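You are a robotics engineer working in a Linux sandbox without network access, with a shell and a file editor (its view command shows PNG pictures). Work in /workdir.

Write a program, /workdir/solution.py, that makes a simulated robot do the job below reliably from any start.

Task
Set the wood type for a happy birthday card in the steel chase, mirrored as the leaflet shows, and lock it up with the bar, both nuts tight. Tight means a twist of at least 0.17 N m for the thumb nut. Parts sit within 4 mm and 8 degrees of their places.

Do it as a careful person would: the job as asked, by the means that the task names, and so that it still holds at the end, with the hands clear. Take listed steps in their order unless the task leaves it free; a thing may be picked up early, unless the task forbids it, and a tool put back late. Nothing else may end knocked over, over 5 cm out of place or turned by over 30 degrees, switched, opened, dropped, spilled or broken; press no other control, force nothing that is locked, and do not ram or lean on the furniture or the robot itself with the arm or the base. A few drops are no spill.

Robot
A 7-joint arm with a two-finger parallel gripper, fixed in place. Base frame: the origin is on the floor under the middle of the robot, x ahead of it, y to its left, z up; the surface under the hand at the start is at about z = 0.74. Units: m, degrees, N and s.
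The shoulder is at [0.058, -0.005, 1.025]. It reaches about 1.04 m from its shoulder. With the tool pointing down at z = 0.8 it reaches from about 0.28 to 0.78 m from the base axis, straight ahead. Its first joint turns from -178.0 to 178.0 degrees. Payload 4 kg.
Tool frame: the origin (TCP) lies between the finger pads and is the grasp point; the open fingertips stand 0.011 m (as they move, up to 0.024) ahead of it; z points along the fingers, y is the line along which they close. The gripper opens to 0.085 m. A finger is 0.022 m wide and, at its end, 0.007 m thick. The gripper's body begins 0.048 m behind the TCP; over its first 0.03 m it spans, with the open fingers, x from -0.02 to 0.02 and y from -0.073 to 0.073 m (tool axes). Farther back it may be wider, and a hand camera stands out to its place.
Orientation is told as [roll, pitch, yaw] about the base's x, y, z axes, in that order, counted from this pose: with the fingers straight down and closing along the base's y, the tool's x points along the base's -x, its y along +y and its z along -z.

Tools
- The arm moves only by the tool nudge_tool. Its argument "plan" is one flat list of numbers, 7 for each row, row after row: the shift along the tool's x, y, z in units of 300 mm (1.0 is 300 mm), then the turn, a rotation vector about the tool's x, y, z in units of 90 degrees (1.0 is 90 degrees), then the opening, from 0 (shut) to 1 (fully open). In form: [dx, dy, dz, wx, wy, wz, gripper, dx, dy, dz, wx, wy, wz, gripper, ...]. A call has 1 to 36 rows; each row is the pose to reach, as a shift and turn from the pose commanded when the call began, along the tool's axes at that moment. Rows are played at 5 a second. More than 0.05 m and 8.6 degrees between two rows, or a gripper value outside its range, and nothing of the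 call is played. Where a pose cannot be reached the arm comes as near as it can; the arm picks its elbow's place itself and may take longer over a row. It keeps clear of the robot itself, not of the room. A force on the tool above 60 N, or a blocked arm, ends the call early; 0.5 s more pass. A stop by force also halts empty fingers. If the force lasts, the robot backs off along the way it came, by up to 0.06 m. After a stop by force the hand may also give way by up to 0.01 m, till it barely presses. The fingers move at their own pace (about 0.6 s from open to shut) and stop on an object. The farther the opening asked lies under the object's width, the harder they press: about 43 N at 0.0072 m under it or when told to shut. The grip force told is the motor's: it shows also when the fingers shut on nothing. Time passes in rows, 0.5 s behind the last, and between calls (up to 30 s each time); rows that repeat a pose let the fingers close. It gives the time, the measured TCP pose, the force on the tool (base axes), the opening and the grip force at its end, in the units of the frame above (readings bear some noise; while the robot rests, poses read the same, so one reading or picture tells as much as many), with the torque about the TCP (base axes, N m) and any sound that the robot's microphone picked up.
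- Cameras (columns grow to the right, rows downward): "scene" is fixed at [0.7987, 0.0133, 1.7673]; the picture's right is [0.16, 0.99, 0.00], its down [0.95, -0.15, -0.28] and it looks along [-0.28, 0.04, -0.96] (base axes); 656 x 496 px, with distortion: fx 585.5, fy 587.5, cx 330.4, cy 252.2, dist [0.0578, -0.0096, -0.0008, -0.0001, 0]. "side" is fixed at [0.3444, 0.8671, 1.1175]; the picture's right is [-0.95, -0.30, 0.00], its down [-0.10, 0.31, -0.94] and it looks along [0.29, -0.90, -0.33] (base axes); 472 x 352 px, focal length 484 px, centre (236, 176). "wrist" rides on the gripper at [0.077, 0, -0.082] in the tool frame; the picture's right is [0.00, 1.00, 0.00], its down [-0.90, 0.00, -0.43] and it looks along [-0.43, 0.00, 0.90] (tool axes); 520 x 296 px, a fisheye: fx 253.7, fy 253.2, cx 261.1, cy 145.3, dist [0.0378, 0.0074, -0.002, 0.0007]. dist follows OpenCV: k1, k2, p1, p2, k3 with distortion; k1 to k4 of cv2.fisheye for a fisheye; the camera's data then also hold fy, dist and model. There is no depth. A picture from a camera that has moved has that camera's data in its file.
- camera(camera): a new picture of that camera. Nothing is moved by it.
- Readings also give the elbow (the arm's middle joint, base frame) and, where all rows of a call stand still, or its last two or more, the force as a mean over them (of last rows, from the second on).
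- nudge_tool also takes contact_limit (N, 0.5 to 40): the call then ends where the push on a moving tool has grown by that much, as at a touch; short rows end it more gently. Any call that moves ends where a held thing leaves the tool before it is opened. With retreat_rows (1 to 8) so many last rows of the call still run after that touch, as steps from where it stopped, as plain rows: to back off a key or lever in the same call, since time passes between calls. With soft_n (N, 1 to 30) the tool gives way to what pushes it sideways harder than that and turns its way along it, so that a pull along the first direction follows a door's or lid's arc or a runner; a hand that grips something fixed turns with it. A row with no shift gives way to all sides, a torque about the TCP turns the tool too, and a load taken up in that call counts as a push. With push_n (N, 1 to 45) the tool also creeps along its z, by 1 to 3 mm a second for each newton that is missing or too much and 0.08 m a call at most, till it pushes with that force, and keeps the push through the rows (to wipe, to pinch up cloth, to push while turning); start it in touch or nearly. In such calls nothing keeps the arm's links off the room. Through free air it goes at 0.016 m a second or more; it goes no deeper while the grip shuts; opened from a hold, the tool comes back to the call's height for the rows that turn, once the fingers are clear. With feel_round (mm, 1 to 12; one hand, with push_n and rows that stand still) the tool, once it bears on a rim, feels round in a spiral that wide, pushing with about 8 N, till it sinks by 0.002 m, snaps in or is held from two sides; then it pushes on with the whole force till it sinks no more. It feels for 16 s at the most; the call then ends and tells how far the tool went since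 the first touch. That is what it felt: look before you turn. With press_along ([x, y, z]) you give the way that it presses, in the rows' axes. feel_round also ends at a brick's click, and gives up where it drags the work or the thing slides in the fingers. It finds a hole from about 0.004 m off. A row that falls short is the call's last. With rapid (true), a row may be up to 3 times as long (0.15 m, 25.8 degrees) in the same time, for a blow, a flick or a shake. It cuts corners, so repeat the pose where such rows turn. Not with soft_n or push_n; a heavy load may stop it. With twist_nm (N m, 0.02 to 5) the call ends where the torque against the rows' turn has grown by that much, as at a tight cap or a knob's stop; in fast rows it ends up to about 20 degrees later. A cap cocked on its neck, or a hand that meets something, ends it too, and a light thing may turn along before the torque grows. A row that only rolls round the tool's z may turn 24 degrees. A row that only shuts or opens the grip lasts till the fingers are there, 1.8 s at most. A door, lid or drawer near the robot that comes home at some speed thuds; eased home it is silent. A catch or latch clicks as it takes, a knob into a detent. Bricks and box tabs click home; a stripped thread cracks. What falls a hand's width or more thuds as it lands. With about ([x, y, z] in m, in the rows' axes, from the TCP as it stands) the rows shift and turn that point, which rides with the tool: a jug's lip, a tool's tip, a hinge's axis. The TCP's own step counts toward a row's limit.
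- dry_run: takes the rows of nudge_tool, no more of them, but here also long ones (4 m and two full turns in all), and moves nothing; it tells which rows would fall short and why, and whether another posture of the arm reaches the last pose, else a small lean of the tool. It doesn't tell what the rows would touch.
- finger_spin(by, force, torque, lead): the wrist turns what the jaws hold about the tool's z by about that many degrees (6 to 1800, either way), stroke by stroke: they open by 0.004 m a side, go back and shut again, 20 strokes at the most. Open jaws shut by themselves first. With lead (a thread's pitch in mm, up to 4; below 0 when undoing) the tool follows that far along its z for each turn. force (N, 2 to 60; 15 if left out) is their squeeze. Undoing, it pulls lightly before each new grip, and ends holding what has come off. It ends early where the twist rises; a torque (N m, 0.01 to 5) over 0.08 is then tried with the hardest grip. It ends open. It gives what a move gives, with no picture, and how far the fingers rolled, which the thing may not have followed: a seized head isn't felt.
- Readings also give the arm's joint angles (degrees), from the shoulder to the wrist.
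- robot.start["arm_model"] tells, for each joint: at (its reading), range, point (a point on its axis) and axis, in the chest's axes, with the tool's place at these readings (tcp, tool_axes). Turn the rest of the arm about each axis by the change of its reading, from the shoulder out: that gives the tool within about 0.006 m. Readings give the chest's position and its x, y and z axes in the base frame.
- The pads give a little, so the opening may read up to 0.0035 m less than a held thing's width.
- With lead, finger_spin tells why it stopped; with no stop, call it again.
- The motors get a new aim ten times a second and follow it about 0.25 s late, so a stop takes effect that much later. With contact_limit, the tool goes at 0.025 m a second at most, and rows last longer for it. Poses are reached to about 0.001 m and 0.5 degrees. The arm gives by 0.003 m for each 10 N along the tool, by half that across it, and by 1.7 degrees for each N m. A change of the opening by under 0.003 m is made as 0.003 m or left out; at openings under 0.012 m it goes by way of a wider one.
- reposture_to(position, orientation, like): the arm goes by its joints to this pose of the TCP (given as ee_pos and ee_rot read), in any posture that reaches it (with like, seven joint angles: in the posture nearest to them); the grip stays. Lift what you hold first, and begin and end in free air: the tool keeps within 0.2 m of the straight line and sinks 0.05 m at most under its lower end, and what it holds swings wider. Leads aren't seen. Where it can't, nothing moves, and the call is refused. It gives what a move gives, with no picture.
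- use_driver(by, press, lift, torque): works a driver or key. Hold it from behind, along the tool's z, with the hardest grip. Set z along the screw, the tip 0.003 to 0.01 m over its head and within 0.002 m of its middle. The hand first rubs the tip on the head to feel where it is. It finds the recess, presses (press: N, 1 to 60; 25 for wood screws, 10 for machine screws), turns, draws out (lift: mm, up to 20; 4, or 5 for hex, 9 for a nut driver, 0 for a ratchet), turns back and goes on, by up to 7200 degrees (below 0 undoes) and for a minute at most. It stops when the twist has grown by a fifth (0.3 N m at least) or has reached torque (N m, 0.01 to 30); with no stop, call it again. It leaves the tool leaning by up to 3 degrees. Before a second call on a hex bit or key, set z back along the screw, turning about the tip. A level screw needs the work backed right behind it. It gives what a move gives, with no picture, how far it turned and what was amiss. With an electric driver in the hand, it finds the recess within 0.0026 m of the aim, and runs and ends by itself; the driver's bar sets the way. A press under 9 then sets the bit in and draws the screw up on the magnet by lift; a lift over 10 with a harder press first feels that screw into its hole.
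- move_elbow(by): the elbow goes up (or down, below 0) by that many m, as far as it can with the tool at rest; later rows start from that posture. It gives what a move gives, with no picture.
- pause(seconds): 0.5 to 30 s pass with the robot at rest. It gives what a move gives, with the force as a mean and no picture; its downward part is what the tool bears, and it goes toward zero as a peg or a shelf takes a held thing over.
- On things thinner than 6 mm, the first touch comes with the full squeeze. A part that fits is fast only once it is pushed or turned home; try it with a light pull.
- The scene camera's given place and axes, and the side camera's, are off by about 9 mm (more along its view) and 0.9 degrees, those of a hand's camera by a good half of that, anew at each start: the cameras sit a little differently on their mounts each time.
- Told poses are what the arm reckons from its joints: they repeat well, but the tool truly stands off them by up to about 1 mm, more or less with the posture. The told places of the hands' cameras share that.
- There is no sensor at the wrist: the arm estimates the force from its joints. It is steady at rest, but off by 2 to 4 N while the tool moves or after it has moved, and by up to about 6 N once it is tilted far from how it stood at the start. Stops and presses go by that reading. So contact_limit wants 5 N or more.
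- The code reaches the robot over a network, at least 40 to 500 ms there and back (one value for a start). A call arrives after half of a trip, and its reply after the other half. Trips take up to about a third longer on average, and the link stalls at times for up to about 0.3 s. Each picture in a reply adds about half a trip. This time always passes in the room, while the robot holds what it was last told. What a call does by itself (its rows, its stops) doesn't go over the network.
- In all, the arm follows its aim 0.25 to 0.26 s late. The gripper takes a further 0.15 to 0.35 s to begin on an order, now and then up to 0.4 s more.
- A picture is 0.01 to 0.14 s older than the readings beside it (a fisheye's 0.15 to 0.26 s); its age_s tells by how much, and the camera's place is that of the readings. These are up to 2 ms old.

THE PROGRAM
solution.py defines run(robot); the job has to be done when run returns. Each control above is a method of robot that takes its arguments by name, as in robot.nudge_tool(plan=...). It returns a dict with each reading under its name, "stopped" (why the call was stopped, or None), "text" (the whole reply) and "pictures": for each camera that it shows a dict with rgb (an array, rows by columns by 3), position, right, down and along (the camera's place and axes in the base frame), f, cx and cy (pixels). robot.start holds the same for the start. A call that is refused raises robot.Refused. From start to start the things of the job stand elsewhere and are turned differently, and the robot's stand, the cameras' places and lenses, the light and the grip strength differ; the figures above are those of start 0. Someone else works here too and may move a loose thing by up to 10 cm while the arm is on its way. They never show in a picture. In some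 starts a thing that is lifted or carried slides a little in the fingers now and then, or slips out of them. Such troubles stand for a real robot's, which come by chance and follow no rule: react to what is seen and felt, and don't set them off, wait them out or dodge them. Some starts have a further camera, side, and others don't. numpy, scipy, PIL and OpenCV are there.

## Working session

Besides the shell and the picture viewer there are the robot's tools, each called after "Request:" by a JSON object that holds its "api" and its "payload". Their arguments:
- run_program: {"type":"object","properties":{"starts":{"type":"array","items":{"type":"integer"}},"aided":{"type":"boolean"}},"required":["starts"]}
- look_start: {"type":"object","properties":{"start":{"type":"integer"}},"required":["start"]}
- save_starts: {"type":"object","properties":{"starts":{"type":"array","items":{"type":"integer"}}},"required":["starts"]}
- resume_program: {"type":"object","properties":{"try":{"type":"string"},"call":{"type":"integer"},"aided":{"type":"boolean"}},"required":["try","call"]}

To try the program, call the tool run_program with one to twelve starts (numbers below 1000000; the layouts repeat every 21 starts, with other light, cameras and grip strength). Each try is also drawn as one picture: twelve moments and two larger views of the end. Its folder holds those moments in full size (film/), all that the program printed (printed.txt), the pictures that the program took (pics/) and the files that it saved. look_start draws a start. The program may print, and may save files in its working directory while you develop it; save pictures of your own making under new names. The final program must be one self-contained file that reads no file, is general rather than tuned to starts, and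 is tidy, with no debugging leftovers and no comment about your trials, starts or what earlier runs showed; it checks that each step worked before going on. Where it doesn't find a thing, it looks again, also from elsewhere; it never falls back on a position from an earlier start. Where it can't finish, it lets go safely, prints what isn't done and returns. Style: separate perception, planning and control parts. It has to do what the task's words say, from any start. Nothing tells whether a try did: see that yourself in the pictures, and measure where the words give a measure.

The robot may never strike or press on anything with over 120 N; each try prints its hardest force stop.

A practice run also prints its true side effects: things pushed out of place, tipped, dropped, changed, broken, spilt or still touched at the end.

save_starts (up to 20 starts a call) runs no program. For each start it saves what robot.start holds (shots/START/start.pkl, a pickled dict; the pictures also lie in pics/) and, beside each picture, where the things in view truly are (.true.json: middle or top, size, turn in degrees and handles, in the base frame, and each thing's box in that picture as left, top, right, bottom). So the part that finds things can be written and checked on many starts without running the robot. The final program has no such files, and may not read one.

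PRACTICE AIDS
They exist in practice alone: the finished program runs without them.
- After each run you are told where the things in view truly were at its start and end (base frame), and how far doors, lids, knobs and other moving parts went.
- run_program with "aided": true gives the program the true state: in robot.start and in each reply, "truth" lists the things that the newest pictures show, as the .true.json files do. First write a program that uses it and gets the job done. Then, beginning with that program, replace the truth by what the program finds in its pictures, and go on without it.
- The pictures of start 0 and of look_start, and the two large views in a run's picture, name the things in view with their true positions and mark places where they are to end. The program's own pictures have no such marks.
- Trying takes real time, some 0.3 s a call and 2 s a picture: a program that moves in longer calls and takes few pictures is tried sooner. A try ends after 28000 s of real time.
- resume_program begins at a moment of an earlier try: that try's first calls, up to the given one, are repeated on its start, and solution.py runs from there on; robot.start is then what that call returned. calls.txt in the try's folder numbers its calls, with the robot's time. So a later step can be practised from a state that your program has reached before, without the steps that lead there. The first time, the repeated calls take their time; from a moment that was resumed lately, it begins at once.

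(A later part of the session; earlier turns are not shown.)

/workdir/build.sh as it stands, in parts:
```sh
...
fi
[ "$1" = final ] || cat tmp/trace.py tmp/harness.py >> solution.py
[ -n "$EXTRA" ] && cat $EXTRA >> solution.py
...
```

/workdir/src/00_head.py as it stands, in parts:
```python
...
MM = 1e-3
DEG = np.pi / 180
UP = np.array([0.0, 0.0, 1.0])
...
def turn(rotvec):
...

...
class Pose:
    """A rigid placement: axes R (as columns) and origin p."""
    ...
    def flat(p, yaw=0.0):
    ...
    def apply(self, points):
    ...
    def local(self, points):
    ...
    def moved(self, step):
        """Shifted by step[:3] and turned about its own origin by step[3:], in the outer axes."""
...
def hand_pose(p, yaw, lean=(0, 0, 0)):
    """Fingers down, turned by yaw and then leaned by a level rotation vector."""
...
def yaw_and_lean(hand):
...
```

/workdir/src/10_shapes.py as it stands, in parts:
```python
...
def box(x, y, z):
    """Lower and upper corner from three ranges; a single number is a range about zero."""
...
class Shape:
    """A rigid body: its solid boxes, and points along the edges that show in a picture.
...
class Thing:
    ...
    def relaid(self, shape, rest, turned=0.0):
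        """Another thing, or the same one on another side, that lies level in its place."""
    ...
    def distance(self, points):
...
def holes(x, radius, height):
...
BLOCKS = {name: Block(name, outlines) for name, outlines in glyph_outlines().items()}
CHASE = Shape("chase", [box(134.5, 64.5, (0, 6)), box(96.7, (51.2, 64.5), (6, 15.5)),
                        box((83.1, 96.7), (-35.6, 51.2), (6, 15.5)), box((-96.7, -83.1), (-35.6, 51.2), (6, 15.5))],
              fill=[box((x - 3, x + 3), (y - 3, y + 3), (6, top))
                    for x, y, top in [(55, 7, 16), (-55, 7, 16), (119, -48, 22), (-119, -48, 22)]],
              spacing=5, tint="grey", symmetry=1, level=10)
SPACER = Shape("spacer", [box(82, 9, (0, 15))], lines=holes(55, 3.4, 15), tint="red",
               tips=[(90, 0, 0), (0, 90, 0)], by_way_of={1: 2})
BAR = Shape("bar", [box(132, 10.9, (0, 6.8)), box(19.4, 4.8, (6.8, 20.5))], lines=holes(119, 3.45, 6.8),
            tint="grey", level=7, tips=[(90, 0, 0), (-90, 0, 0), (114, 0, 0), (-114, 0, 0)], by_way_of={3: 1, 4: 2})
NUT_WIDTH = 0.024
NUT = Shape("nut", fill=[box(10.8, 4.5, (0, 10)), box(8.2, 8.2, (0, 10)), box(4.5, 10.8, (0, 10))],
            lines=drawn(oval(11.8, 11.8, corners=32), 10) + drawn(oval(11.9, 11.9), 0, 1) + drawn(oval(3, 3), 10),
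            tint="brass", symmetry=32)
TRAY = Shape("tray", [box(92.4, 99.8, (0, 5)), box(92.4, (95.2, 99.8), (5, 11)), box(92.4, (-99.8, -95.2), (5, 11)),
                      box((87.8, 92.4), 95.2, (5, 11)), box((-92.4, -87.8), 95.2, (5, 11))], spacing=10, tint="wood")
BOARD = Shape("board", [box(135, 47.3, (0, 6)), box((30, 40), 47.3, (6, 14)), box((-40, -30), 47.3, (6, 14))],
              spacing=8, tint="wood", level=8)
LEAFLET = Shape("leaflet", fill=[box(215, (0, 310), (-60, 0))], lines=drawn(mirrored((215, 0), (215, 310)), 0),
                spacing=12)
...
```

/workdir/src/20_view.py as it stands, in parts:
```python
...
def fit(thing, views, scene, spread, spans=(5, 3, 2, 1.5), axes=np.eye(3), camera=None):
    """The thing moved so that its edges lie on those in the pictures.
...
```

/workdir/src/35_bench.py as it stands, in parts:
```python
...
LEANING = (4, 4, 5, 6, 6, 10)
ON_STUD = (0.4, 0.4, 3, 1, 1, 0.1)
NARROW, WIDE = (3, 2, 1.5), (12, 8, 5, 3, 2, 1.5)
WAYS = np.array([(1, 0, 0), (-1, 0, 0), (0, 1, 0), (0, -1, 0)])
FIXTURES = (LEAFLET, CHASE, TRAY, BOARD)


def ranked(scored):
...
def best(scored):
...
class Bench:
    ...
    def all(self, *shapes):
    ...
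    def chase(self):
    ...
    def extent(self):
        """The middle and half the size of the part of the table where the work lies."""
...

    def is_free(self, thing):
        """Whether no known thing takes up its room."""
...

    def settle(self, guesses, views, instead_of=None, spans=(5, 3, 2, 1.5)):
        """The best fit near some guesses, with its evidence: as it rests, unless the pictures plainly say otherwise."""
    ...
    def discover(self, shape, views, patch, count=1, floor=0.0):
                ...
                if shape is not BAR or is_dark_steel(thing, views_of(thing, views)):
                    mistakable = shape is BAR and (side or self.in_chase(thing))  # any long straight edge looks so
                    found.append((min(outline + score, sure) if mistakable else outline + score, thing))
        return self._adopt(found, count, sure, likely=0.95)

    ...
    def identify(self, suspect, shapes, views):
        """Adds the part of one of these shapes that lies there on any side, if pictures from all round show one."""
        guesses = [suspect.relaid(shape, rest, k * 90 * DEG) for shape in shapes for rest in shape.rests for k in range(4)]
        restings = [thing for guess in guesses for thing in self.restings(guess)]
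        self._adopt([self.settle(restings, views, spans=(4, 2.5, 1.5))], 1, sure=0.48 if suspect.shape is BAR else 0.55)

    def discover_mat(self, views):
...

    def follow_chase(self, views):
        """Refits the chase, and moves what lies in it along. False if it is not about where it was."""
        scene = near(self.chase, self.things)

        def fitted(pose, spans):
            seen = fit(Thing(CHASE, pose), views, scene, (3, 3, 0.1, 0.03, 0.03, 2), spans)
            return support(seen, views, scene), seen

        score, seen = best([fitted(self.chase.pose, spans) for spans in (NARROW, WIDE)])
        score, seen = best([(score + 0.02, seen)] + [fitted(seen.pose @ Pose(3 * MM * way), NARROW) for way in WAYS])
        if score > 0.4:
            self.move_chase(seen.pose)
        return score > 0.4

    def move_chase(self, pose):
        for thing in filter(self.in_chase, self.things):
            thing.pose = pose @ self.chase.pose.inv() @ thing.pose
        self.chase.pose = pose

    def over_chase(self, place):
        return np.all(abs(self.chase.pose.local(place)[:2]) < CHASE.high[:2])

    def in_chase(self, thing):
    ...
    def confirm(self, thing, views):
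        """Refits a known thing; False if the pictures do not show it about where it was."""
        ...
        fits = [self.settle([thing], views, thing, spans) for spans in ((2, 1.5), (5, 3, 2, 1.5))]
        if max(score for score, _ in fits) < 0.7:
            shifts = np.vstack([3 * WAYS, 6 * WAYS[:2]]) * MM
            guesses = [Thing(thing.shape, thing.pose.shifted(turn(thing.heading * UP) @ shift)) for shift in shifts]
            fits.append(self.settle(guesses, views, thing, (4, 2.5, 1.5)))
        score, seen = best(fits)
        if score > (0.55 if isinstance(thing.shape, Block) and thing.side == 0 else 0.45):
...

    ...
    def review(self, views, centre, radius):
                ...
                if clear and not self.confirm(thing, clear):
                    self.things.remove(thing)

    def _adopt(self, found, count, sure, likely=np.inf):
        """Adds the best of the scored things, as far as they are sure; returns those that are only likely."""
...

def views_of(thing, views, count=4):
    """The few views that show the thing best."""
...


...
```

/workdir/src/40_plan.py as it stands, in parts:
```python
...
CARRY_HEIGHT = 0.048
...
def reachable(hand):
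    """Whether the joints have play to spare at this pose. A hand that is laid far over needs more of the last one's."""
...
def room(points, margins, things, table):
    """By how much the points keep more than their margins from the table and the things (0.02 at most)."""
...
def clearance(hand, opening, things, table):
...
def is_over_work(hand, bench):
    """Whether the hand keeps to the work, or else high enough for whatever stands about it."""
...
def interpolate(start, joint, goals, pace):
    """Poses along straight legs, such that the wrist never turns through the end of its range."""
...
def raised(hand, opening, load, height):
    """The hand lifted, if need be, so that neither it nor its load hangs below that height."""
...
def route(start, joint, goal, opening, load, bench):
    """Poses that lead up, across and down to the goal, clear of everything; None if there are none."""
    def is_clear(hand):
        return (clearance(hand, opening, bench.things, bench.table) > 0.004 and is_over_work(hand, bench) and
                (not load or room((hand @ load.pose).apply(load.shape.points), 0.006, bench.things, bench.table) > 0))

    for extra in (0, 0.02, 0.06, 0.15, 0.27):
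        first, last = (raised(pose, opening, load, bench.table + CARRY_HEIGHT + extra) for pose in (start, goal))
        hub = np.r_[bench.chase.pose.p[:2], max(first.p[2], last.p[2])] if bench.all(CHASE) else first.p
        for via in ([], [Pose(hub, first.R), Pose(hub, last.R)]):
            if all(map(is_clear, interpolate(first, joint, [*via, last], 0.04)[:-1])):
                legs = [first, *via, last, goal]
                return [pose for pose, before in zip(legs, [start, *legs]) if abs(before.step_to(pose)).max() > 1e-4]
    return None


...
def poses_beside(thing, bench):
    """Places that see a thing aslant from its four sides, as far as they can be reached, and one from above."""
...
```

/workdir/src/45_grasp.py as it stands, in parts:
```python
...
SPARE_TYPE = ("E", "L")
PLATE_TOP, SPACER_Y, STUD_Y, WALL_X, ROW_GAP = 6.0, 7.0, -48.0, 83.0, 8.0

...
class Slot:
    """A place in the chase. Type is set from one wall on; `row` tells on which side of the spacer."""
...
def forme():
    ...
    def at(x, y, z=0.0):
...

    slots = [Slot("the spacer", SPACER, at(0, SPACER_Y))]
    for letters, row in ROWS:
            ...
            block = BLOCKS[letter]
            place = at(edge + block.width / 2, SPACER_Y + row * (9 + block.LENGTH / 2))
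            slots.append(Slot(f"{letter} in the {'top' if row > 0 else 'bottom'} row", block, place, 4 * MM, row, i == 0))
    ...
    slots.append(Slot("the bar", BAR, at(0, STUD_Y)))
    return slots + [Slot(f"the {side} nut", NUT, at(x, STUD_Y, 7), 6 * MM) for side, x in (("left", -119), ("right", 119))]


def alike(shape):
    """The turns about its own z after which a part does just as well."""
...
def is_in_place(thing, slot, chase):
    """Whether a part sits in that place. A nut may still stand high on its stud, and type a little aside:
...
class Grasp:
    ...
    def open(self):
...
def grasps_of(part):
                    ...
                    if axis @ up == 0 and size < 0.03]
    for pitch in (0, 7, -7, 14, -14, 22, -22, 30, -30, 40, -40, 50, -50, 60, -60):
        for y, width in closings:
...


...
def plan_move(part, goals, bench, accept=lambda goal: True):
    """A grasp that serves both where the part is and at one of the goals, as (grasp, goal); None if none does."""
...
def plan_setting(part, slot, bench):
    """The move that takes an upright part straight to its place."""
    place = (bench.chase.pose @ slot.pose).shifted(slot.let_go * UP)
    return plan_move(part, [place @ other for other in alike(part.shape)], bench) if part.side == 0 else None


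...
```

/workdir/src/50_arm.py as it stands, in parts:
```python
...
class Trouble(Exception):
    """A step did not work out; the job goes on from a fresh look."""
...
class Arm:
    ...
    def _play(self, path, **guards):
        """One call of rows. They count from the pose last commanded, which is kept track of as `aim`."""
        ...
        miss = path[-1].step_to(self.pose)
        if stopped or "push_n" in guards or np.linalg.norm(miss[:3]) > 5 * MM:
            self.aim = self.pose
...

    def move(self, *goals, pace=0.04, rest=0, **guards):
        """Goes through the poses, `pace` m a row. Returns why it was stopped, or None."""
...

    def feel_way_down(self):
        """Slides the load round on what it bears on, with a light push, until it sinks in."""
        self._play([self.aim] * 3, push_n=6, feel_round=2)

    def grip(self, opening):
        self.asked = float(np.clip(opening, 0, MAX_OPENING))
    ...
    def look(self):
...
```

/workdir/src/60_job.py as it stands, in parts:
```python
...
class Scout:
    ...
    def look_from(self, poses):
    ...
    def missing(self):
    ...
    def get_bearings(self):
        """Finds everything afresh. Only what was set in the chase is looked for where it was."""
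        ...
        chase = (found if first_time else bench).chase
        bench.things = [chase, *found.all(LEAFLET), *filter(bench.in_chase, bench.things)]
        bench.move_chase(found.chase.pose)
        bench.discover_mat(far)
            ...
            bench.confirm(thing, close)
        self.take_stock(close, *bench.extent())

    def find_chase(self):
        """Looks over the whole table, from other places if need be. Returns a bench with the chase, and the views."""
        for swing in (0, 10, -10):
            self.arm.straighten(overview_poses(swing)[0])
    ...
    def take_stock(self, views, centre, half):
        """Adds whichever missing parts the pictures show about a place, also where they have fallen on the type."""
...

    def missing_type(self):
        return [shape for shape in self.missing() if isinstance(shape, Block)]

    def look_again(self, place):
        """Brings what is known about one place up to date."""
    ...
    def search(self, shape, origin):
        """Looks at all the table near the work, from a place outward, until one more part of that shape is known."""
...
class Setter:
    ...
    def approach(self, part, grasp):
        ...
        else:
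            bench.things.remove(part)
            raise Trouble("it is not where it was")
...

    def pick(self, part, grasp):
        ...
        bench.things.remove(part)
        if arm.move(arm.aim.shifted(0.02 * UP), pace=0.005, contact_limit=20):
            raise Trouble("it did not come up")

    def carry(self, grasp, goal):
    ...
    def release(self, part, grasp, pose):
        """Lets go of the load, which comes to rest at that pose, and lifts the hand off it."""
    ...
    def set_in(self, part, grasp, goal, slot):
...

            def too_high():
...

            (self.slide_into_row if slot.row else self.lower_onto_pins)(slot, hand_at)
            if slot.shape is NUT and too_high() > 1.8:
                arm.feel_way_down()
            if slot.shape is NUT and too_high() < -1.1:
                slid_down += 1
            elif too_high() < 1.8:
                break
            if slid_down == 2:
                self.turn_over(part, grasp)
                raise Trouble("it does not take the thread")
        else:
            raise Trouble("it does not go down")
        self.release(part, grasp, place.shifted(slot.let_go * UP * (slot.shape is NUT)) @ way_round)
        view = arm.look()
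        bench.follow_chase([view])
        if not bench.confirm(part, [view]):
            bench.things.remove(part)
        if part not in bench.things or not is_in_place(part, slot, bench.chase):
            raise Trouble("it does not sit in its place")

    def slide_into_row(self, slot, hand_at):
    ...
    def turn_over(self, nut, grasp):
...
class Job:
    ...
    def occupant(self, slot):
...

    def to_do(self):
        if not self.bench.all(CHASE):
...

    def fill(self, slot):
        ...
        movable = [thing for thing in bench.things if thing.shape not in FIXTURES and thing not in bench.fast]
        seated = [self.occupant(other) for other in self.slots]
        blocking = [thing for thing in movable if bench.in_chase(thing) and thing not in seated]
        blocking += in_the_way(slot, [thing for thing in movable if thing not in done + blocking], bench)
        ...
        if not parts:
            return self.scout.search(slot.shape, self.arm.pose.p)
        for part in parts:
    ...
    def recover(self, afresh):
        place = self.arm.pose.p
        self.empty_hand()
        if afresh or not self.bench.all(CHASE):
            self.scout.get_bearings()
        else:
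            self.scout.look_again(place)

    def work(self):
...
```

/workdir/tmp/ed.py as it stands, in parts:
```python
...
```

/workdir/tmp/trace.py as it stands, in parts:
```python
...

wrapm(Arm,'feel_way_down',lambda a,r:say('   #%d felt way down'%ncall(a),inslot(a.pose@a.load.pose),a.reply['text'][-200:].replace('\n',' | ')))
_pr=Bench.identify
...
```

View /workdir/tmp/a.png

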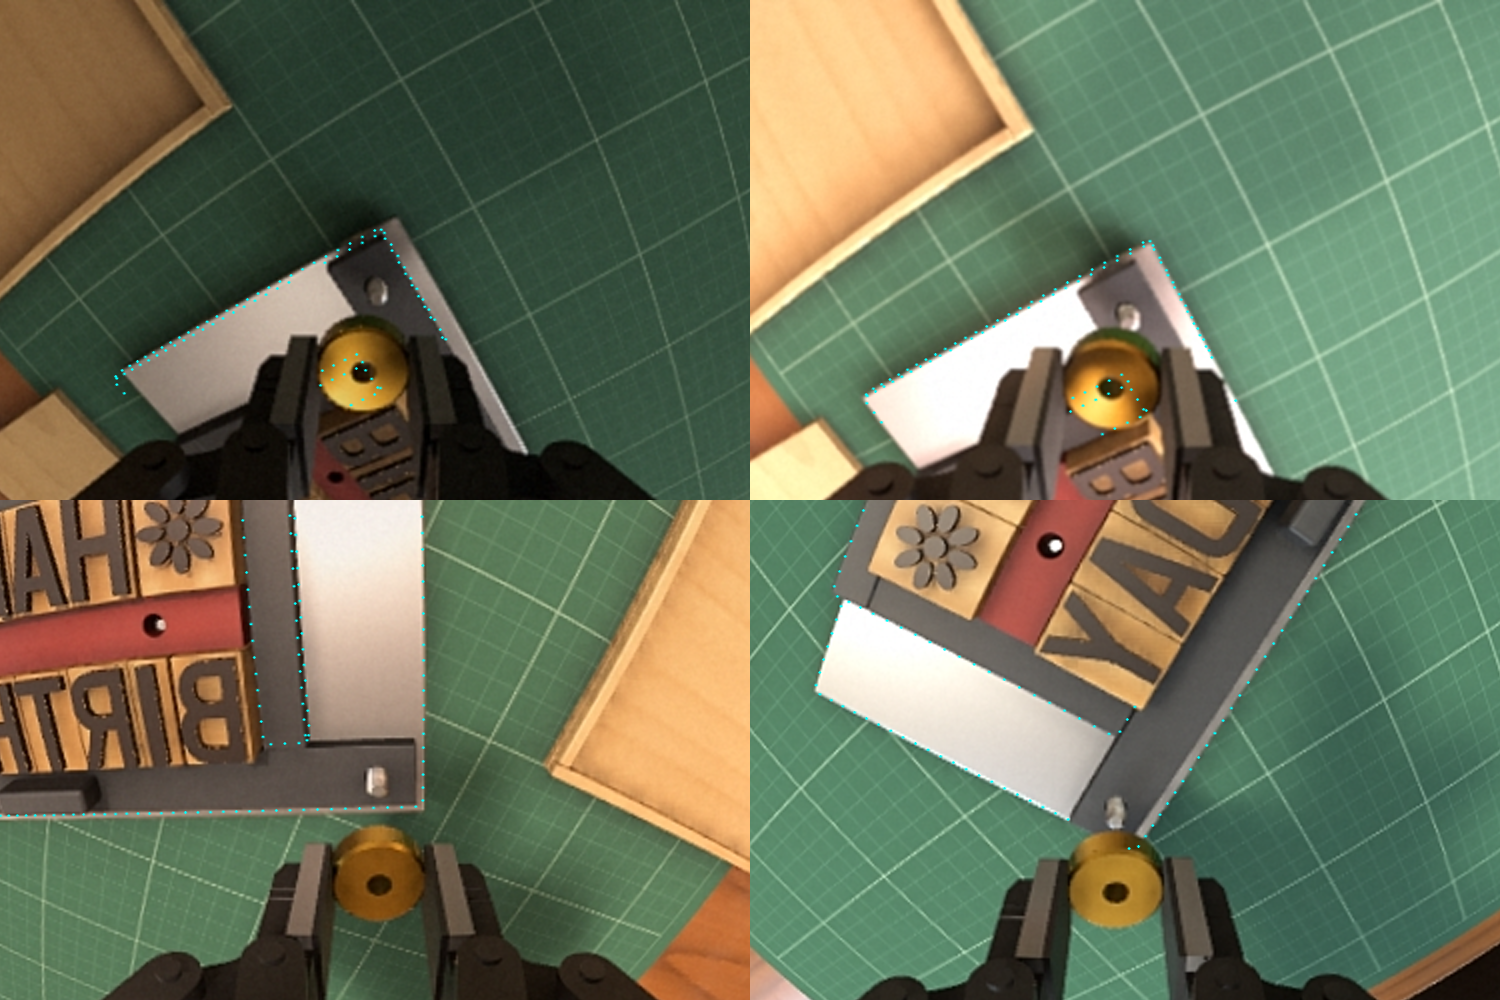

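```bash
cd /workdir; cp -r src tmp/src_034; cat > tmp/e1.py <<'E'
exec(open('/workdir/tmp/ed.py').read())
# shapes: chase with bar
sub('src/10_shapes.py','''CHASE = Shape("chase", [box(134.5, 64.5, (0, 6)), box(96.7, (51.2, 64.5), (6, 15.5)),
                        box((83.1, 96.7), (-35.6, 51.2), (6, 15.5)), box((-96.7, -83.1), (-35.6, 51.2), (6, 15.5))],
              fill=[box((x - 3, x + 3), (y - 3, y + 3), (6, top))
                    for x, y, top in [(55, 7, 16), (-55, 7, 16), (119, -48, 22), (-119, -48, 22)]],
              spacing=5, tint="grey", symmetry=1, level=10)
SPACER = Shape("spacer", [box(82, 9, (0, 15))], lines=holes(55, 3.4, 15), tint="red",
               tips=[(90, 0, 0), (0, 90, 0)], by_way_of={1: 2})
BAR = Shape("bar", [box(132, 10.9, (0, 6.8)), box(19.4, 4.8, (6.8, 20.5))], lines=holes(119, 3.45, 6.8),
            tint="grey", level=7, tips=[(90, 0, 0), (-90, 0, 0), (114, 0, 0), (-114, 0, 0)], by_way_of={3: 1, 4: 2})
''','''PLATE_TOP, WALL_X, PIN_X, PIN_Y, STUD_X, STUD_Y = 6.0, 83.0, 55.0, 7.0, 119.0, -48.0
CHASE = Shape("chase", [box(134.5, 64.5, (0, 6)), box(96.7, (51.2, 64.5), (6, 15.5)),
                        box((83.1, 96.7), (-35.6, 51.2), (6, 15.5)), box((-96.7, -83.1), (-35.6, 51.2), (6, 15.5))],
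              fill=[box(3, 3, (6, top)) + [side * x, y, 0] for side in (1, -1)
                    for x, y, top in [(PIN_X, PIN_Y, 16), (STUD_X, STUD_Y, 22)]],
              spacing=5, tint="grey", symmetry=1, level=10)
SPACER = Shape("spacer", [box(82, 9, (0, 15))], lines=holes(PIN_X, 3.4, 15), tint="red",
               tips=[(90, 0, 0), (0, 90, 0)], by_way_of={1: 2})
BAR = Shape("bar", [box(132, 10.9, (0, 6.8)), box(19.4, 4.8, (6.8, 20.5))], lines=holes(STUD_X, 3.45, 6.8),
            tint="grey", level=7, tips=[(90, 0, 0), (-90, 0, 0), (114, 0, 0), (-114, 0, 0)], by_way_of={3: 1, 4: 2})
BARRED_CHASE = Shape("chase with bar", [*CHASE.broad / MM, *(BAR.broad / MM + [0, STUD_Y, PLATE_TOP])], spacing=5)
''')
sub('src/45_grasp.py','PLATE_TOP, SPACER_Y, STUD_Y, WALL_X, ROW_GAP = 6.0, 7.0, -48.0, 83.0, 8.0','ROW_GAP = 8.0')
sub('src/45_grasp.py','at(0, SPACER_Y))]','at(0, PIN_Y))]')
sub('src/45_grasp.py','SPACER_Y + row','PIN_Y + row')
sub('src/45_grasp.py','''    return slots + [Slot(f"the {side} nut", NUT, at(x, STUD_Y, 7), 6 * MM) for side, x in (("left", -119), ("right", 119))]''',
'''    return slots + [Slot(f"the {side} nut", NUT, at(x, STUD_Y, 7), 6 * MM)
                    for side, x in (("left", -STUD_X), ("right", STUD_X))]''')
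sub('src/35_bench.py','''        scene = near(self.chase, self.things)

        def fitted(pose, spans):
            seen = fit(Thing(CHASE, pose), views, scene, (3, 3, 0.1, 0.03, 0.03, 2), spans)
''','''        bars = [bar for bar in self.all(BAR) if bar in self.fast and bar.side == 0]
        scene = [thing for thing in near(self.chase, self.things) if thing not in bars]

        def fitted(pose, spans):
            seen = fit(Thing(BARRED_CHASE if bars else CHASE, pose), views, scene, (3, 3, 0.1, 0.03, 0.03, 2), spans)
''')
E
python tmp/e1.py
cat > tmp/t5.py <<'E'
exec(open('/workdir/tmp/dev.py').read())
import ast
for d in sys.argv[1:]:
    S=pickle.load(open(f'/workdir/runs/{d}/states.pkl','rb'))
    lines=[l for l in open(f'/workdir/runs/{d}/trace.txt') if l.startswith('== #') and 'nut' in l]
    s=int(lines[0].split()[1][1:]); cam,b,V=resume(d,s); P0=b.chase.pose; poses=[(t,t.pose) for t in b.things]
    b.things=[t for t in b.things if t.shape is not NUT]
    res={0:[],1:[]}; rng=np.random.default_rng(0)
    for v in [v for v in V if v.call>s and b.over_chase(v.hand.p) and v.hand.p[2]<0.86][::2]:
        t=[t for t in v.truth if 'chase' in t['name']]
        if not t: continue
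        t=t[0]; T=Pose.flat([*t['centre'][:2],P0.p[2]],t['yaw']*DEG)
        off=np.r_[rng.normal(0,2,2)*MM,0,0,0,rng.normal(0,0.7)*DEG]
        stud=min([np.array([x,-48,0])*MM for x in (-119,119)],key=lambda q:np.linalg.norm(T.apply(q)-v.hand.p))
        for mode in (0,1):
            b.fast=b.all(BAR) if mode else []
            b.move_chase(T.moved(off)); ok=b.follow_chase([v])
            res[mode].append([*(T.local(b.chase.pose.apply(stud))-stud)[:2]/MM,ok])
    for mode in (0,1):
        r=np.array(res[mode]); e=np.linalg.norm(r[:,:2],axis=1); print(d,mode,len(r),'err sorted',np.sort(e)[::-1][:8].round(1),'median %.1f'%np.median(e),'fails',int((1-r[:,2]).sum()))
    del V
E
timeout 550 python -u tmp/t5.py 027_start24 027_start36 027_start31 027_start25 027_start34
```

```text
027_start24 0 19 err sorted [5.8 2.5 2.2 1.6 1.6 1.6 1.5 1.5] median 1.3 fails 0
027_start24 1 19 err sorted [1.7 1.5 1.3 1.2 1.2 1.1 1.1 1.1] median 0.9 fails 0
027_start36 0 20 err sorted [3.5 2.8 2.  1.8 1.6 1.6 1.4 1.4] median 1.2 fails 1
027_start36 1 20 err sorted [4.3 2.9 2.8 2.2 2.1 2.1 2.  1.6] median 1.5 fails 3
027_start31 0 12 err sorted [3.4 3.  2.3 2.2 1.9 1.6 1.4 1.4] median 1.5 fails 2
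027_start31 1 12 err sorted [4.3 3.4 2.9 2.1 2.  1.7 1.4 1.3] median 1.5 fails 4
027_start25 0 15 err sorted [2.  1.7 1.7 1.7 1.5 1.3 1.3 0.9] median 0.9 fails 0
027_start25 1 15 err sorted [2.5 2.3 2.3 2.1 1.8 1.7 1.2 1.1] median 1.1 fails 0
027_start34 0 11 err sorted [3.3 3.2 2.3 2.  2.  1.9 1.8 1.2] median 1.9 fails 3
027_start34 1 11 err sorted [2.3 2.  1.1 1.  1.  1.  1.  0.9] median 1.0 fails 2
```

```bash
cd /workdir; cat > tmp/t6.py <<'E'
exec(open('/workdir/tmp/dev.py').read())
ims=[]
for d in sys.argv[1:]:
    lines=[l for l in open(f'/workdir/runs/{d}/trace.txt') if l.startswith('== #') and 'nut' in l]
    s=int(lines[0].split()[1][1:]); cam,b,V=resume(d,s); P0=b.chase.pose
    b.things=[t for t in b.things if t.shape is not NUT]
    rng=np.random.default_rng(0); out=[]
    for v in [v for v in V if v.call>s and b.over_chase(v.hand.p) and v.hand.p[2]<0.86][::2]:
        t=[t for t in v.truth if 'chase' in t['name']]
        if not t: continue
        t=t[0]; T=Pose.flat([*t['centre'][:2],P0.p[2]],t['yaw']*DEG)
        off=np.r_[rng.normal(0,2,2)*MM,0,0,0,rng.normal(0,0.7)*DEG]
        stud=min([np.array([x,-48,0])*MM for x in (-119,119)],key=lambda q:np.linalg.norm(T.apply(q)-v.hand.p))
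        b.fast=b.all(BAR)
        b.move_chase(T.moved(off)); ok=b.follow_chase([v]); e=np.linalg.norm((T.local(b.chase.pose.apply(stud))-stud)[:2])/MM
        sc=[t for t in b.things if t.shape not in (BAR,CHASE)]
        im=drawv(v,[Thing(BARRED_CHASE,b.chase.pose)],2,sc)[:480,160:900].copy(); cv2.putText(im,'%s #%d e%.1f %s %.2f'%(d[-2:],v.call,e,ok,support(Thing(BARRED_CHASE,b.chase.pose),[v],sc)),(5,25),0,0.8,(255,255,255),2); out.append((e,im))
    ims+=[im for e,im in sorted(out,key=lambda x:-x[0])[:2]]
    del V
mont(ims,2)
E
timeout 550 python -u tmp/t6.py 027_start36 027_start31 027_start25
```

```text
(no output)
```

View /workdir/tmp/a.png

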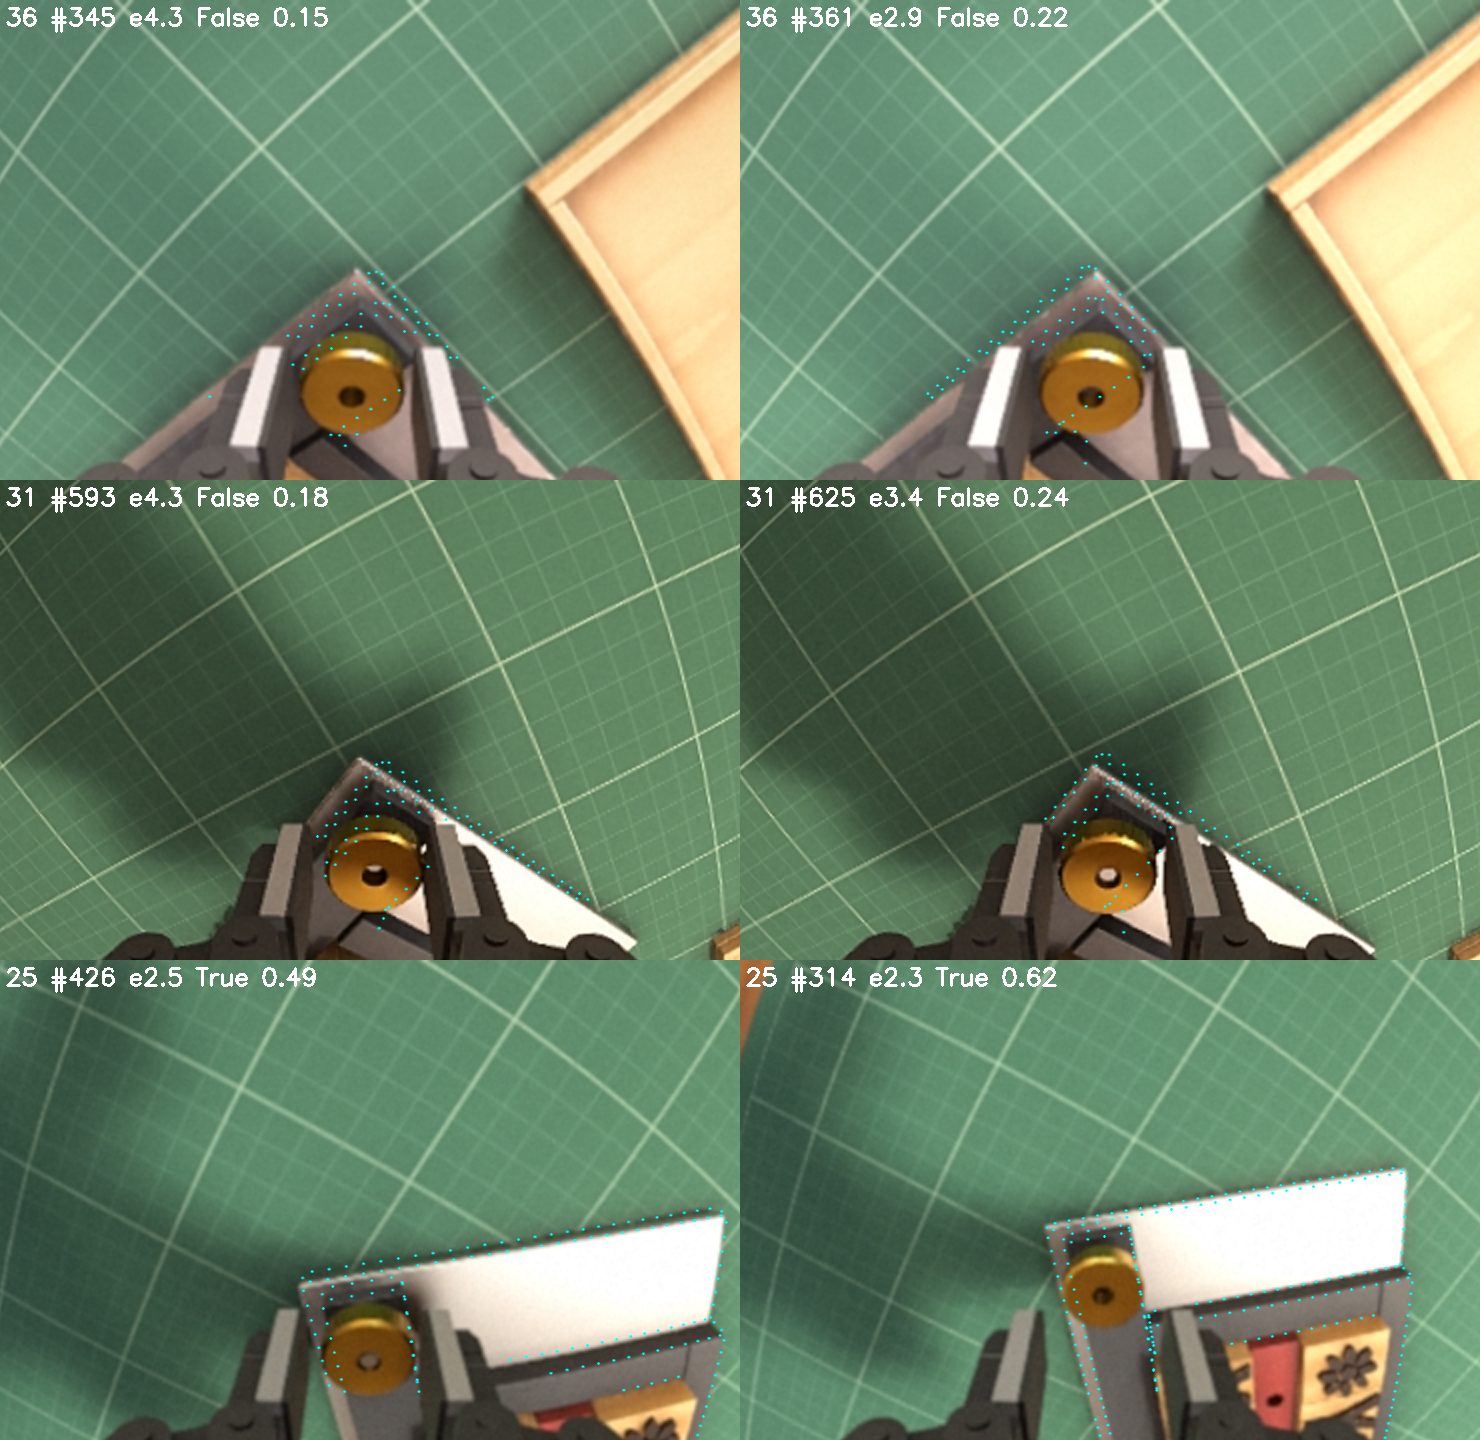

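```bash
cd /workdir; cat > tmp/t5.py <<'E'
exec(open('/workdir/tmp/dev.py').read())
import re
for d in sys.argv[1:]:
    T=open(f'/workdir/runs/{d}/trace.txt').read()
    V=None
    for sec in T.split('== #')[1:]:
        if 'nut' not in sec.split('\n')[0] or 'in hand: (' not in sec: continue
        m=re.search(r'in hand: \(.*\n.*chase.*\n.*#(\d+) move',sec)
        if not m: continue
        s=int(sec.split()[0]); c=int(m.group(1))
        if V is None: cam,b,V=resume(d,s)
        else:
            st=pickle.load(open(f'/workdir/runs/{d}/states.pkl','rb'))[s]; b.things=[Thing(SH[n],Pose(p,R)) for n,p,R in st['things']]
        v=[x for x in V if x.call<c][-1]; P0=b.chase.pose
        b.things=[t for t in b.things if t.shape is not NUT]
        v.riders.append(Thing(NUT,v.hand@Pose([0,0,0.029],np.diag([1,-1,-1]))))
        stud=min([np.array([x,-48,0])*MM for x in (-119,119)],key=lambda q:np.linalg.norm(P0.apply(q)-v.hand.p))
        out=''
        for mode in (0,1):
            rng=np.random.default_rng(0); r=[]
            for k in range(6):
                b.fast=b.all(BAR) if mode else []
                b.move_chase(P0.moved(np.r_[rng.normal(0,2,2)*MM,0,0,0,rng.normal(0,0.7)*DEG])); ok=b.follow_chase([v])
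                r.append([*(P0.local(b.chase.pose.apply(stud))-stud)[:2]/MM,ok])
            r=np.array(r); out+=' | med %s ptp %s ok %d %.2f'%(np.median(r[:,:2],0).round(1),np.ptp(r[:,:2],axis=0).round(1),r[:,2].sum(),support(Thing(BARRED_CHASE if mode else CHASE,b.chase.pose),[v],[t for t in b.things if t.shape is not CHASE and (t.shape is not BAR or not mode)]))
        print(d[4:],v.call,out)
    del V
E
timeout 570 python -u tmp/t5.py 027_start24 027_start36 027_start31 027_start25 027_start34 033_start53 033_start60 033_start61 034_start46
```

```text
start24 373  | med [0.  0.1] ptp [0.1 0. ] ok 6 0.84 | med [-0.2  1. ] ptp [0.2 0.2] ok 6 0.73
start24 546  | med [-1.1 -4.8] ptp [0.1 0. ] ok 6 0.82 | med [-1.1 -4.5] ptp [0.  0.6] ok 6 0.76
start24 565  | med [-1.5 -2.1] ptp [0.1 7.3] ok 6 0.74 | med [ 0.5 -2. ] ptp [2.2 7.1] ok 6 0.69
start36 322  | med [-0.8  2.7] ptp [0.4 3.1] ok 6 0.67 | med [0.  0.2] ptp [1.2 0.3] ok 6 0.70
start36 488  | med [-0.4 -1.3] ptp [1.  7.4] ok 6 0.73 | med [-0.1 -4.5] ptp [0.5 7. ] ok 6 0.69
start36 521  | med [ 0.3 -6.7] ptp [0.1 0.1] ok 6 0.87 | med [ 0.3 -6.5] ptp [0.  0.1] ok 6 0.82
start36 613  | med [0.  0.2] ptp [0.3 0.9] ok 6 0.82 | med [0.2 1.1] ptp [0.  0.1] ok 6 0.71
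start31 570  | med [0.4 0.4] ptp [0.4 1.4] ok 6 0.77 | med [0.2 0.7] ptp [0.2 0.1] ok 6 0.82
start31 670  | med [-1.7 10.5] ptp [ 0.6 13.5] ok 6 0.78 | med [-1.8  9. ] ptp [ 0.4 15.3] ok 5 0.86
start25 307  | med [0.3 0.9] ptp [0.1 0.1] ok 6 0.67 | med [0.5 1.1] ptp [0.1 0.1] ok 6 0.65
start25 505  | med [2.  2.1] ptp [0.2 1.2] ok 6 0.71 | med [2.  2.6] ptp [0.1 0.1] ok 6 0.72
start34 326  | med [0.  0.5] ptp [0.2 0. ] ok 6 0.58 | med [-0.   0.7] ptp [0.1 0. ] ok 6 0.63
start34 464  | med [0.5 1.1] ptp [0.2 0.2] ok 6 0.80 | med [0.5 1.3] ptp [0.2 0.1] ok 6 0.82
start53 513  | med [ 0.1 -0.3] ptp [0. 0.] ok 6 0.87 | med [-0.   0.1] ptp [0. 0.] ok 6 0.74
start53 689  | med [0.3 2.4] ptp [0.3 4.6] ok 6 0.56 | med [0.4 0.9] ptp [0.2 0.1] ok 6 0.70
start60 442  | med [-0.2 -0.1] ptp [0. 0.] ok 6 0.79 | med [-0.3 -0.4] ptp [0.1 0. ] ok 6 0.77
start60 588  | med [-0.4  0.1] ptp [0.1 0.1] ok 6 0.74 | med [-0.4 -0.5] ptp [0.1 0.6] ok 6 0.58
start61 502  | med [-0.1  0.3] ptp [0. 0.] ok 6 0.92 | med [ 0.1 -0.1] ptp [0.1 0.1] ok 6 0.81
start61 714  | med [-0.1 -0.1] ptp [0.2 0.1] ok 6 0.80 | med [-0.4 -0.9] ptp [0.2 0.1] ok 6 0.68
start46 1089  | med [ 0.2 -0.4] ptp [0.2 7.4] ok 6 0.69 | med [ 0.6 -1. ] ptp [0.1 0. ] ok 6 0.72
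start46 1313  | med [-0.4 -0.2] ptp [0.1 0.1] ok 6 0.89 | med [-0.3 -0.5] ptp [0.1 0.1] ok 6 0.77
```

```bash
cd /workdir; cat > tmp/e2.py <<'E'
exec(open('/workdir/tmp/ed.py').read())
s=open('/workdir/src/35_bench.py').read()
a=s.index('    def follow_chase'); b=s.index('    def move_chase')
s=s[:a]+'''    def follow_chase(self, views):
        """Refits the chase, and moves what lies in it along. False if it is not seen about where it was.

        The bar's edges run close to the plate's, so the two are first sought together and cannot be mixed up.
        """
        bars = [bar for bar in self.all(BAR) if bar in self.fast]
        scene = [thing for thing in near(self.chase, self.things) if thing not in bars]

        def fitted(pose, spans):
            seen = fit(Thing(BARRED_CHASE if bars else CHASE, pose), views, scene, SLIDING, spans)
            return support(seen, views, scene), seen

        score, seen = best([fitted(self.chase.pose, spans) for spans in (NARROW, WIDE)])
        shifted = [fitted(seen.pose @ Pose(shift * MM), NARROW) for shift in [*3 * WAYS, *6 * WAYS[2:]]]
        score, seen = best([(score + 0.02, seen), *shifted])
        if score > 0.4:
            self.move_chase(seen.pose)
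            self.move_chase(fit(self.chase, views, self.things, SLIDING, (2, 1.5)).pose)
        return score > 0.4

'''+s[b:]
open('/workdir/src/35_bench.py','w').write(s)
sub('src/35_bench.py','ON_STUD =','SLIDING = (3, 3, 0.1, 0.03, 0.03, 2)\nON_STUD =')
E
python tmp/e2.py; timeout 570 python -u tmp/t5.py 027_start24 027_start36 027_start31 027_start25 033_start53 033_start60 033_start61 034_start46
```

```text
start24 373  | med [0.  0.1] ptp [0. 0.] ok 6 0.84 | med [0.  0.1] ptp [0. 0.] ok 6 0.61
start24 546  | med [-1.  -4.8] ptp [0. 0.] ok 6 0.82 | med [-1.  -4.8] ptp [0. 0.] ok 6 0.74
start24 565  | med [-1.4 -5.8] ptp [0. 0.] ok 6 0.74 | med [ 0.5 -5.8] ptp [1.9 0.1] ok 6 0.66
start36 322  | med [-0.4  2.3] ptp [0.3 2.2] ok 6 0.68 | med [-0.3  0. ] ptp [0.8 0.7] ok 6 0.61
start36 488  | med [-0.5 -4.9] ptp [0.1 0. ] ok 6 0.72 | med [-0.4 -4.9] ptp [0. 0.] ok 6 0.64
start36 521  | med [ 0.3 -6.8] ptp [0. 0.] ok 6 0.87 | med [ 0.3 -6.7] ptp [0. 0.] ok 6 0.80
start36 613  | med [0.  0.2] ptp [0. 0.] ok 6 0.82 | med [0.  0.2] ptp [0. 0.] ok 6 0.66
start31 570  | med [0.3 0.4] ptp [0.5 2.4] ok 6 0.76 | med [0.3 0.4] ptp [0.  0.1] ok 6 0.81
start31 670  | med [-1.9 11.1] ptp [ 0.6 13.9] ok 6 0.86 | med [-1.7  8.9] ptp [ 0.5 15.2] ok 5 0.82
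start25 307  | med [0.4 0.9] ptp [0. 0.] ok 6 0.66 | med [0.4 0.9] ptp [0. 0.] ok 6 0.63
start25 505  | med [1.9 1.7] ptp [0. 0.] ok 6 0.79 | med [1.9 1.7] ptp [0. 0.] ok 6 0.61
start53 513  | med [ 0.1 -0.3] ptp [0. 0.] ok 6 0.87 | med [ 0.1 -0.3] ptp [0. 0.] ok 6 0.72
start53 689  | med [0.4 3.6] ptp [0.1 6.3] ok 6 0.84 | med [0.3 0.1] ptp [0. 0.] ok 6 0.58
start60 442  | med [-0.2 -0.1] ptp [0. 0.] ok 6 0.78 | med [-0.2 -0.1] ptp [0. 0.] ok 6 0.73
start60 588  | med [-0.4  0.1] ptp [0. 0.] ok 6 0.74 | med [-0.4  0.1] ptp [0. 0.] ok 6 0.60
start61 502  | med [-0.1  0.3] ptp [0. 0.] ok 6 0.92 | med [-0.1  0.3] ptp [0. 0.] ok 6 0.76
start61 714  | med [ 0.  -0.1] ptp [0. 0.] ok 6 0.82 | med [ 0.  -0.1] ptp [0. 0.] ok 6 0.63
start46 1089  | med [0.3 3.2] ptp [0.4 7.2] ok 6 0.69 | med [ 0.2 -0.5] ptp [0. 0.] ok 6 0.71
start46 1313  | med [-0.4 -0.1] ptp [0. 0.] ok 6 0.89 | med [-0.4 -0.1] ptp [0. 0.] ok 6 0.72
```

```bash
cd /workdir; cat > tmp/e3.py <<'E'
exec(open('/workdir/tmp/ed.py').read())
B='src/35_bench.py'; J='src/60_job.py'; G='src/45_grasp.py'; P='src/40_plan.py'
sub(B,'''        bars = [bar for bar in self.all(BAR) if bar in self.fast]
''','''        seat = self.chase.pose.apply(np.array([0, STUD_Y, PLATE_TOP]) * MM)
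        bars = [bar for bar in self.all(BAR) if np.linalg.norm(bar.pose.p - seat) < 3 * MM]
''')
sub(B,'''        if score > 0.4:
            self.move_chase(seen.pose)
            self.move_chase(fit(self.chase, views, self.things, SLIDING, (2, 1.5)).pose)
        return score > 0.4
''','''        if score < (0.33 if bars else 0.4):
            return False
        self.move_chase(seen.pose)
        self.move_chase(fit(self.chase, views, self.things, SLIDING, (2, 1.5)).pose)
        return True
''')
# long parts
sub(B,'''                    mistakable = shape is BAR and (side or self.in_chase(thing))  # any long straight edge looks so
                    found.append((min(outline + score, sure) if mistakable else outline + score, thing))
''','''                    mistakable = shape in LONG_PARTS and not self.is_laid_out(thing)
                    found.append((min(outline + score, sure) if mistakable else outline + score, thing))
''')
sub(B,'''    def is_free(self, thing):''','''    def is_laid_out(self, thing):
        """Whether it lies upright on the board, as the spacer and the bar do before the work begins."""
        return thing.side == 0 and any(board.distance(thing.pose.p[None])[0] < 0.01 for board in self.all(BOARD))

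    def is_free(self, thing):''')
sub(B,'FIXTURES = (LEAFLET, CHASE, TRAY, BOARD)\n','FIXTURES = (LEAFLET, CHASE, TRAY, BOARD)\nLONG_PARTS = (SPACER, BAR)\n')
sub(B,'''        guesses = [suspect.relaid(shape, rest, k * 90 * DEG) for shape in shapes for rest in shape.rests for k in range(4)]
        restings = [thing for guess in guesses for thing in self.restings(guess)]
        self._adopt([self.settle(restings, views, spans=(4, 2.5, 1.5))], 1, sure=0.48 if suspect.shape is BAR else 0.55)
''','''        def best_among(guesses):
            return self.settle([thing for guess in guesses for thing in self.restings(guess)], views, spans=(4, 2.5, 1.5))

        found = [best_among(suspect.relaid(shape, rest, k * 90 * DEG)
                            for shape in shapes for rest in shape.rests for k in range(4))]
        if suspect.shape in LONG_PARTS:
            found.append(best_among(shifted.relaid(suspect.shape, rest) for rest in suspect.shape.rests
                                    for shifted in nudged(found[0][1] or suspect, np.outer(range(-12, 13, 4), WAYS[0]))))
        self._adopt(found, 1, sure=0.48 if suspect.shape is BAR else 0.55)
''')
sub(B,'''        if max(score for score, _ in fits) < 0.7:
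            shifts = np.vstack([3 * WAYS, 6 * WAYS[:2]]) * MM
            guesses = [Thing(thing.shape, thing.pose.shifted(turn(thing.heading * UP) @ shift)) for shift in shifts]
            fits.append(self.settle(guesses, views, thing, (4, 2.5, 1.5)))
''','''        if max(score for score, _ in fits) < 0.7 or thing.shape in LONG_PARTS:
            fits.append(self.settle(nudged(thing, [*3 * WAYS, *6 * WAYS[:2]]), views, thing, (4, 2.5, 1.5)))
''')
sub(B,'''def views_of(thing''','''def nudged(thing, shifts):
    """The thing at places nearby, given in mm along and across it."""
    return [Thing(thing.shape, thing.pose.shifted(turn(thing.heading * UP) @ shift * MM)) for shift in shifts]


def views_of(thing''')
sub(B,'''    def is_laid_out(''','''    def forget(self, thing):
        self.things = [other for other in self.things if other is not thing]

    def is_laid_out(''')
# grasps
sub(G,'''    for pitch in (0, 7,''','''    closings.sort(key=lambda closing: round(abs(part.pose.R[2] @ closing[0]), 1))
    for pitch in (0, 7,''')
sub(G,'''    """The move that takes an upright part straight to its place."""
    place = (bench.chase.pose @ slot.pose).shifted(slot.let_go * UP)
    return plan_move(part, [place @ other for other in alike(part.shape)], bench) if part.side == 0 else None
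''','''    """The move that takes an upright part straight to its place. A nut that leans would sit askew in the fingers."""
    if part.side or part.shape is NUT and part.slant > 5 * DEG:
        return None
    place = (bench.chase.pose @ slot.pose).shifted(slot.let_go * UP)
    return plan_move(part, [place @ other for other in alike(part.shape)], bench)
''')
# route
sub(P,'''    def is_clear(hand):
        return (clearance(hand, opening, bench.things, bench.table) > 0.004 and is_over_work(hand, bench) and
                (not load or room((hand @ load.pose).apply(load.shape.points), 0.006, bench.things, bench.table) > 0))

    for extra in (0, 0.02, 0.06, 0.15, 0.27):
        first, last = (raised(pose, opening, load, bench.table + CARRY_HEIGHT + extra) for pose in (start, goal))
        hub = np.r_[bench.chase.pose.p[:2], max(first.p[2], last.p[2])] if bench.all(CHASE) else first.p
        for via in ([], [Pose(hub, first.R), Pose(hub, last.R)]):
            if all(map(is_clear, interpolate(first, joint, [*via, last], 0.04)[:-1])):
                legs = [first, *via, last, goal]
''','''    def is_clear(hand):
        return (clearance(hand, opening, bench.things, bench.table) > 0.004 and is_over_work(hand, bench) and
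                (not load or room((hand @ load.pose).apply(load.shape.points), 0.006, bench.things, bench.table) > 0))

    for free_tilt, extra in itertools.product((35 * DEG, np.pi), (0, 0.02, 0.06, 0.15, 0.27)):
        first, last = (raised(pose, opening, load, bench.table + CARRY_HEIGHT + extra) for pose in (start, goal))
        hub = np.r_[bench.chase.pose.p[:2], max(first.p[2], last.p[2])] if bench.all(CHASE) else first.p
        upright = [hand_pose(pose.p, yaw_and_lean(pose)[0]) for pose in (first, last)]
        for via in ([], [Pose(hub, first.R), Pose(hub, last.R)], upright):
            path = interpolate(first, joint, [*via, last], 0.04)[:-1]
            if all(hand.tilt < free_tilt or reachable(hand) for hand in path) and all(map(is_clear, path)):
                legs = [first, *via, last, goal]
''')
# scout
sub(J,'''        bench.things = [chase, *found.all(LEAFLET), *filter(bench.in_chase, bench.things)]
''','''        before, bench.things = bench.things, [chase, *found.all(LEAFLET), *filter(bench.in_chase, bench.things)]
''')
sub(J,'''        self.take_stock(close, *bench.extent())
''','''        self.take_stock(close, *bench.extent())
        for thing in before:
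            if self.missing()[thing.shape] and bench.is_free(thing):
                self.look_again(thing.pose.p)
''')
sub(J,'''    def missing_type(self):''','''    def reexamine(self, part):
        """Forgets how a part lies, and finds that out anew from all round."""
        around = self.look_from(poses_beside(part, self.bench))
        if around:
            self.bench.forget(part)
            self.bench.identify(part, [part.shape], around)

    def missing_type(self):''')
s=open('/workdir/'+J).read().replace('bench.things.remove(part)','bench.forget(part)'); open('/workdir/'+J,'w').write(s)
sub(B,'self.things.remove(thing)','self.forget(thing)')
sub(J,'''        if arm.move(arm.aim.shifted(0.02 * UP), pace=0.005, contact_limit=20):
            raise Trouble("it did not come up")
''','''        self.lift(part, grasp)

    def lift(self, part, grasp):
        """Lifts the load off what it rests on. One that has caught there is let go of again."""
        arm = self.arm
        rested = arm.pose @ arm.load.pose
        pace, limit = (0.002, 8) if part.shape is NUT else (0.005, 20)
        if arm.move(arm.aim.shifted(0.02 * UP), pace=pace, contact_limit=limit):
            self.release(part, grasp, rested)
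            raise Trouble("it did not come up")
''')
sub(J,'''            if slot.shape is NUT and too_high() > 1.8:
                arm.feel_way_down()
            if slot.shape is NUT and too_high() < -1.1:
                slid_down += 1
            elif too_high() < 1.8:
                break
            if slid_down == 2:
                self.turn_over(part, grasp)
                raise Trouble("it does not take the thread")
        else:
            raise Trouble("it does not go down")
        self.release(part, grasp, place.shifted(slot.let_go * UP * (slot.shape is NUT)) @ way_round)
        view = arm.look()
        bench.follow_chase([view])
        if not bench.confirm(part, [view]):
            bench.forget(part)
        if part not in bench.things or not is_in_place(part, slot, bench.chase):
            raise Trouble("it does not sit in its place")
''','''            if slot.shape is NUT and too_high() < -1.5:
                slid_down += 1
            elif too_high() < 1.8:
                self.release(part, grasp, place.shifted(slot.let_go * UP * (slot.shape is NUT)) @ way_round)
                return self.check_place(part, slot)
            self.lift(part, grasp)
            if slid_down == 2:
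                break
        if slot.shape is NUT:  # its thread starts from one face only
            self.turn_over(part, grasp)
        raise Trouble("it does not go in")

    def check_place(self, part, slot):
        bench, view = self.bench, self.arm.look()
        bench.follow_chase([view])
        if not bench.confirm(part, [view]):
            bench.forget(part)
        if part not in bench.things or not is_in_place(part, slot, bench.chase):
            raise Trouble("it does not sit in its place")
''')
sub('src/50_arm.py','''    def feel_way_down(self):
        """Slides the load round on what it bears on, with a light push, until it sinks in."""
        self._play([self.aim] * 3, push_n=6, feel_round=2)

''','')
sub('src/50_arm.py','if stopped or "push_n" in guards or np','if stopped or np')
sub('tmp/trace.py',"wrapm(Arm,'feel_way_down'","#wrapm(Arm,'feel_way_down'")
sub(J,'''            return self.scout.search(slot.shape, self.arm.pose.p)''','''            return self.scout.search(slot.shape, (self.in_hand[0] if self.in_hand else self.arm).pose.p)''')
sub(J,'''        place = self.arm.pose.p
        self.empty_hand()
        if afresh or not self.bench.all(CHASE):
            self.scout.get_bearings()
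        else:
            self.scout.look_again(place)
''','''        bench, place = self.bench, self.arm.pose.p
        self.empty_hand()
        bench.fast = bench.fast[:1]
        part = self.in_hand and self.in_hand[0]
        if part in bench.things and (part.side or not isinstance(part.shape, Block)) and part not in self.seated():
            self.scout.reexamine(part)
        if afresh or not bench.all(CHASE):
            self.scout.get_bearings()
        else:
            self.scout.look_again(place)
''')
sub(J,'''        seated = [self.occupant(other) for other in self.slots]
''','''        seated = self.seated()
''')
sub(J,'''    def to_do(self):''','''    def seated(self):
        return [self.occupant(slot) for slot in self.slots]

    def to_do(self):''')
E
python tmp/e3.py; ./build.sh; echo ok
```

```text
ok
```

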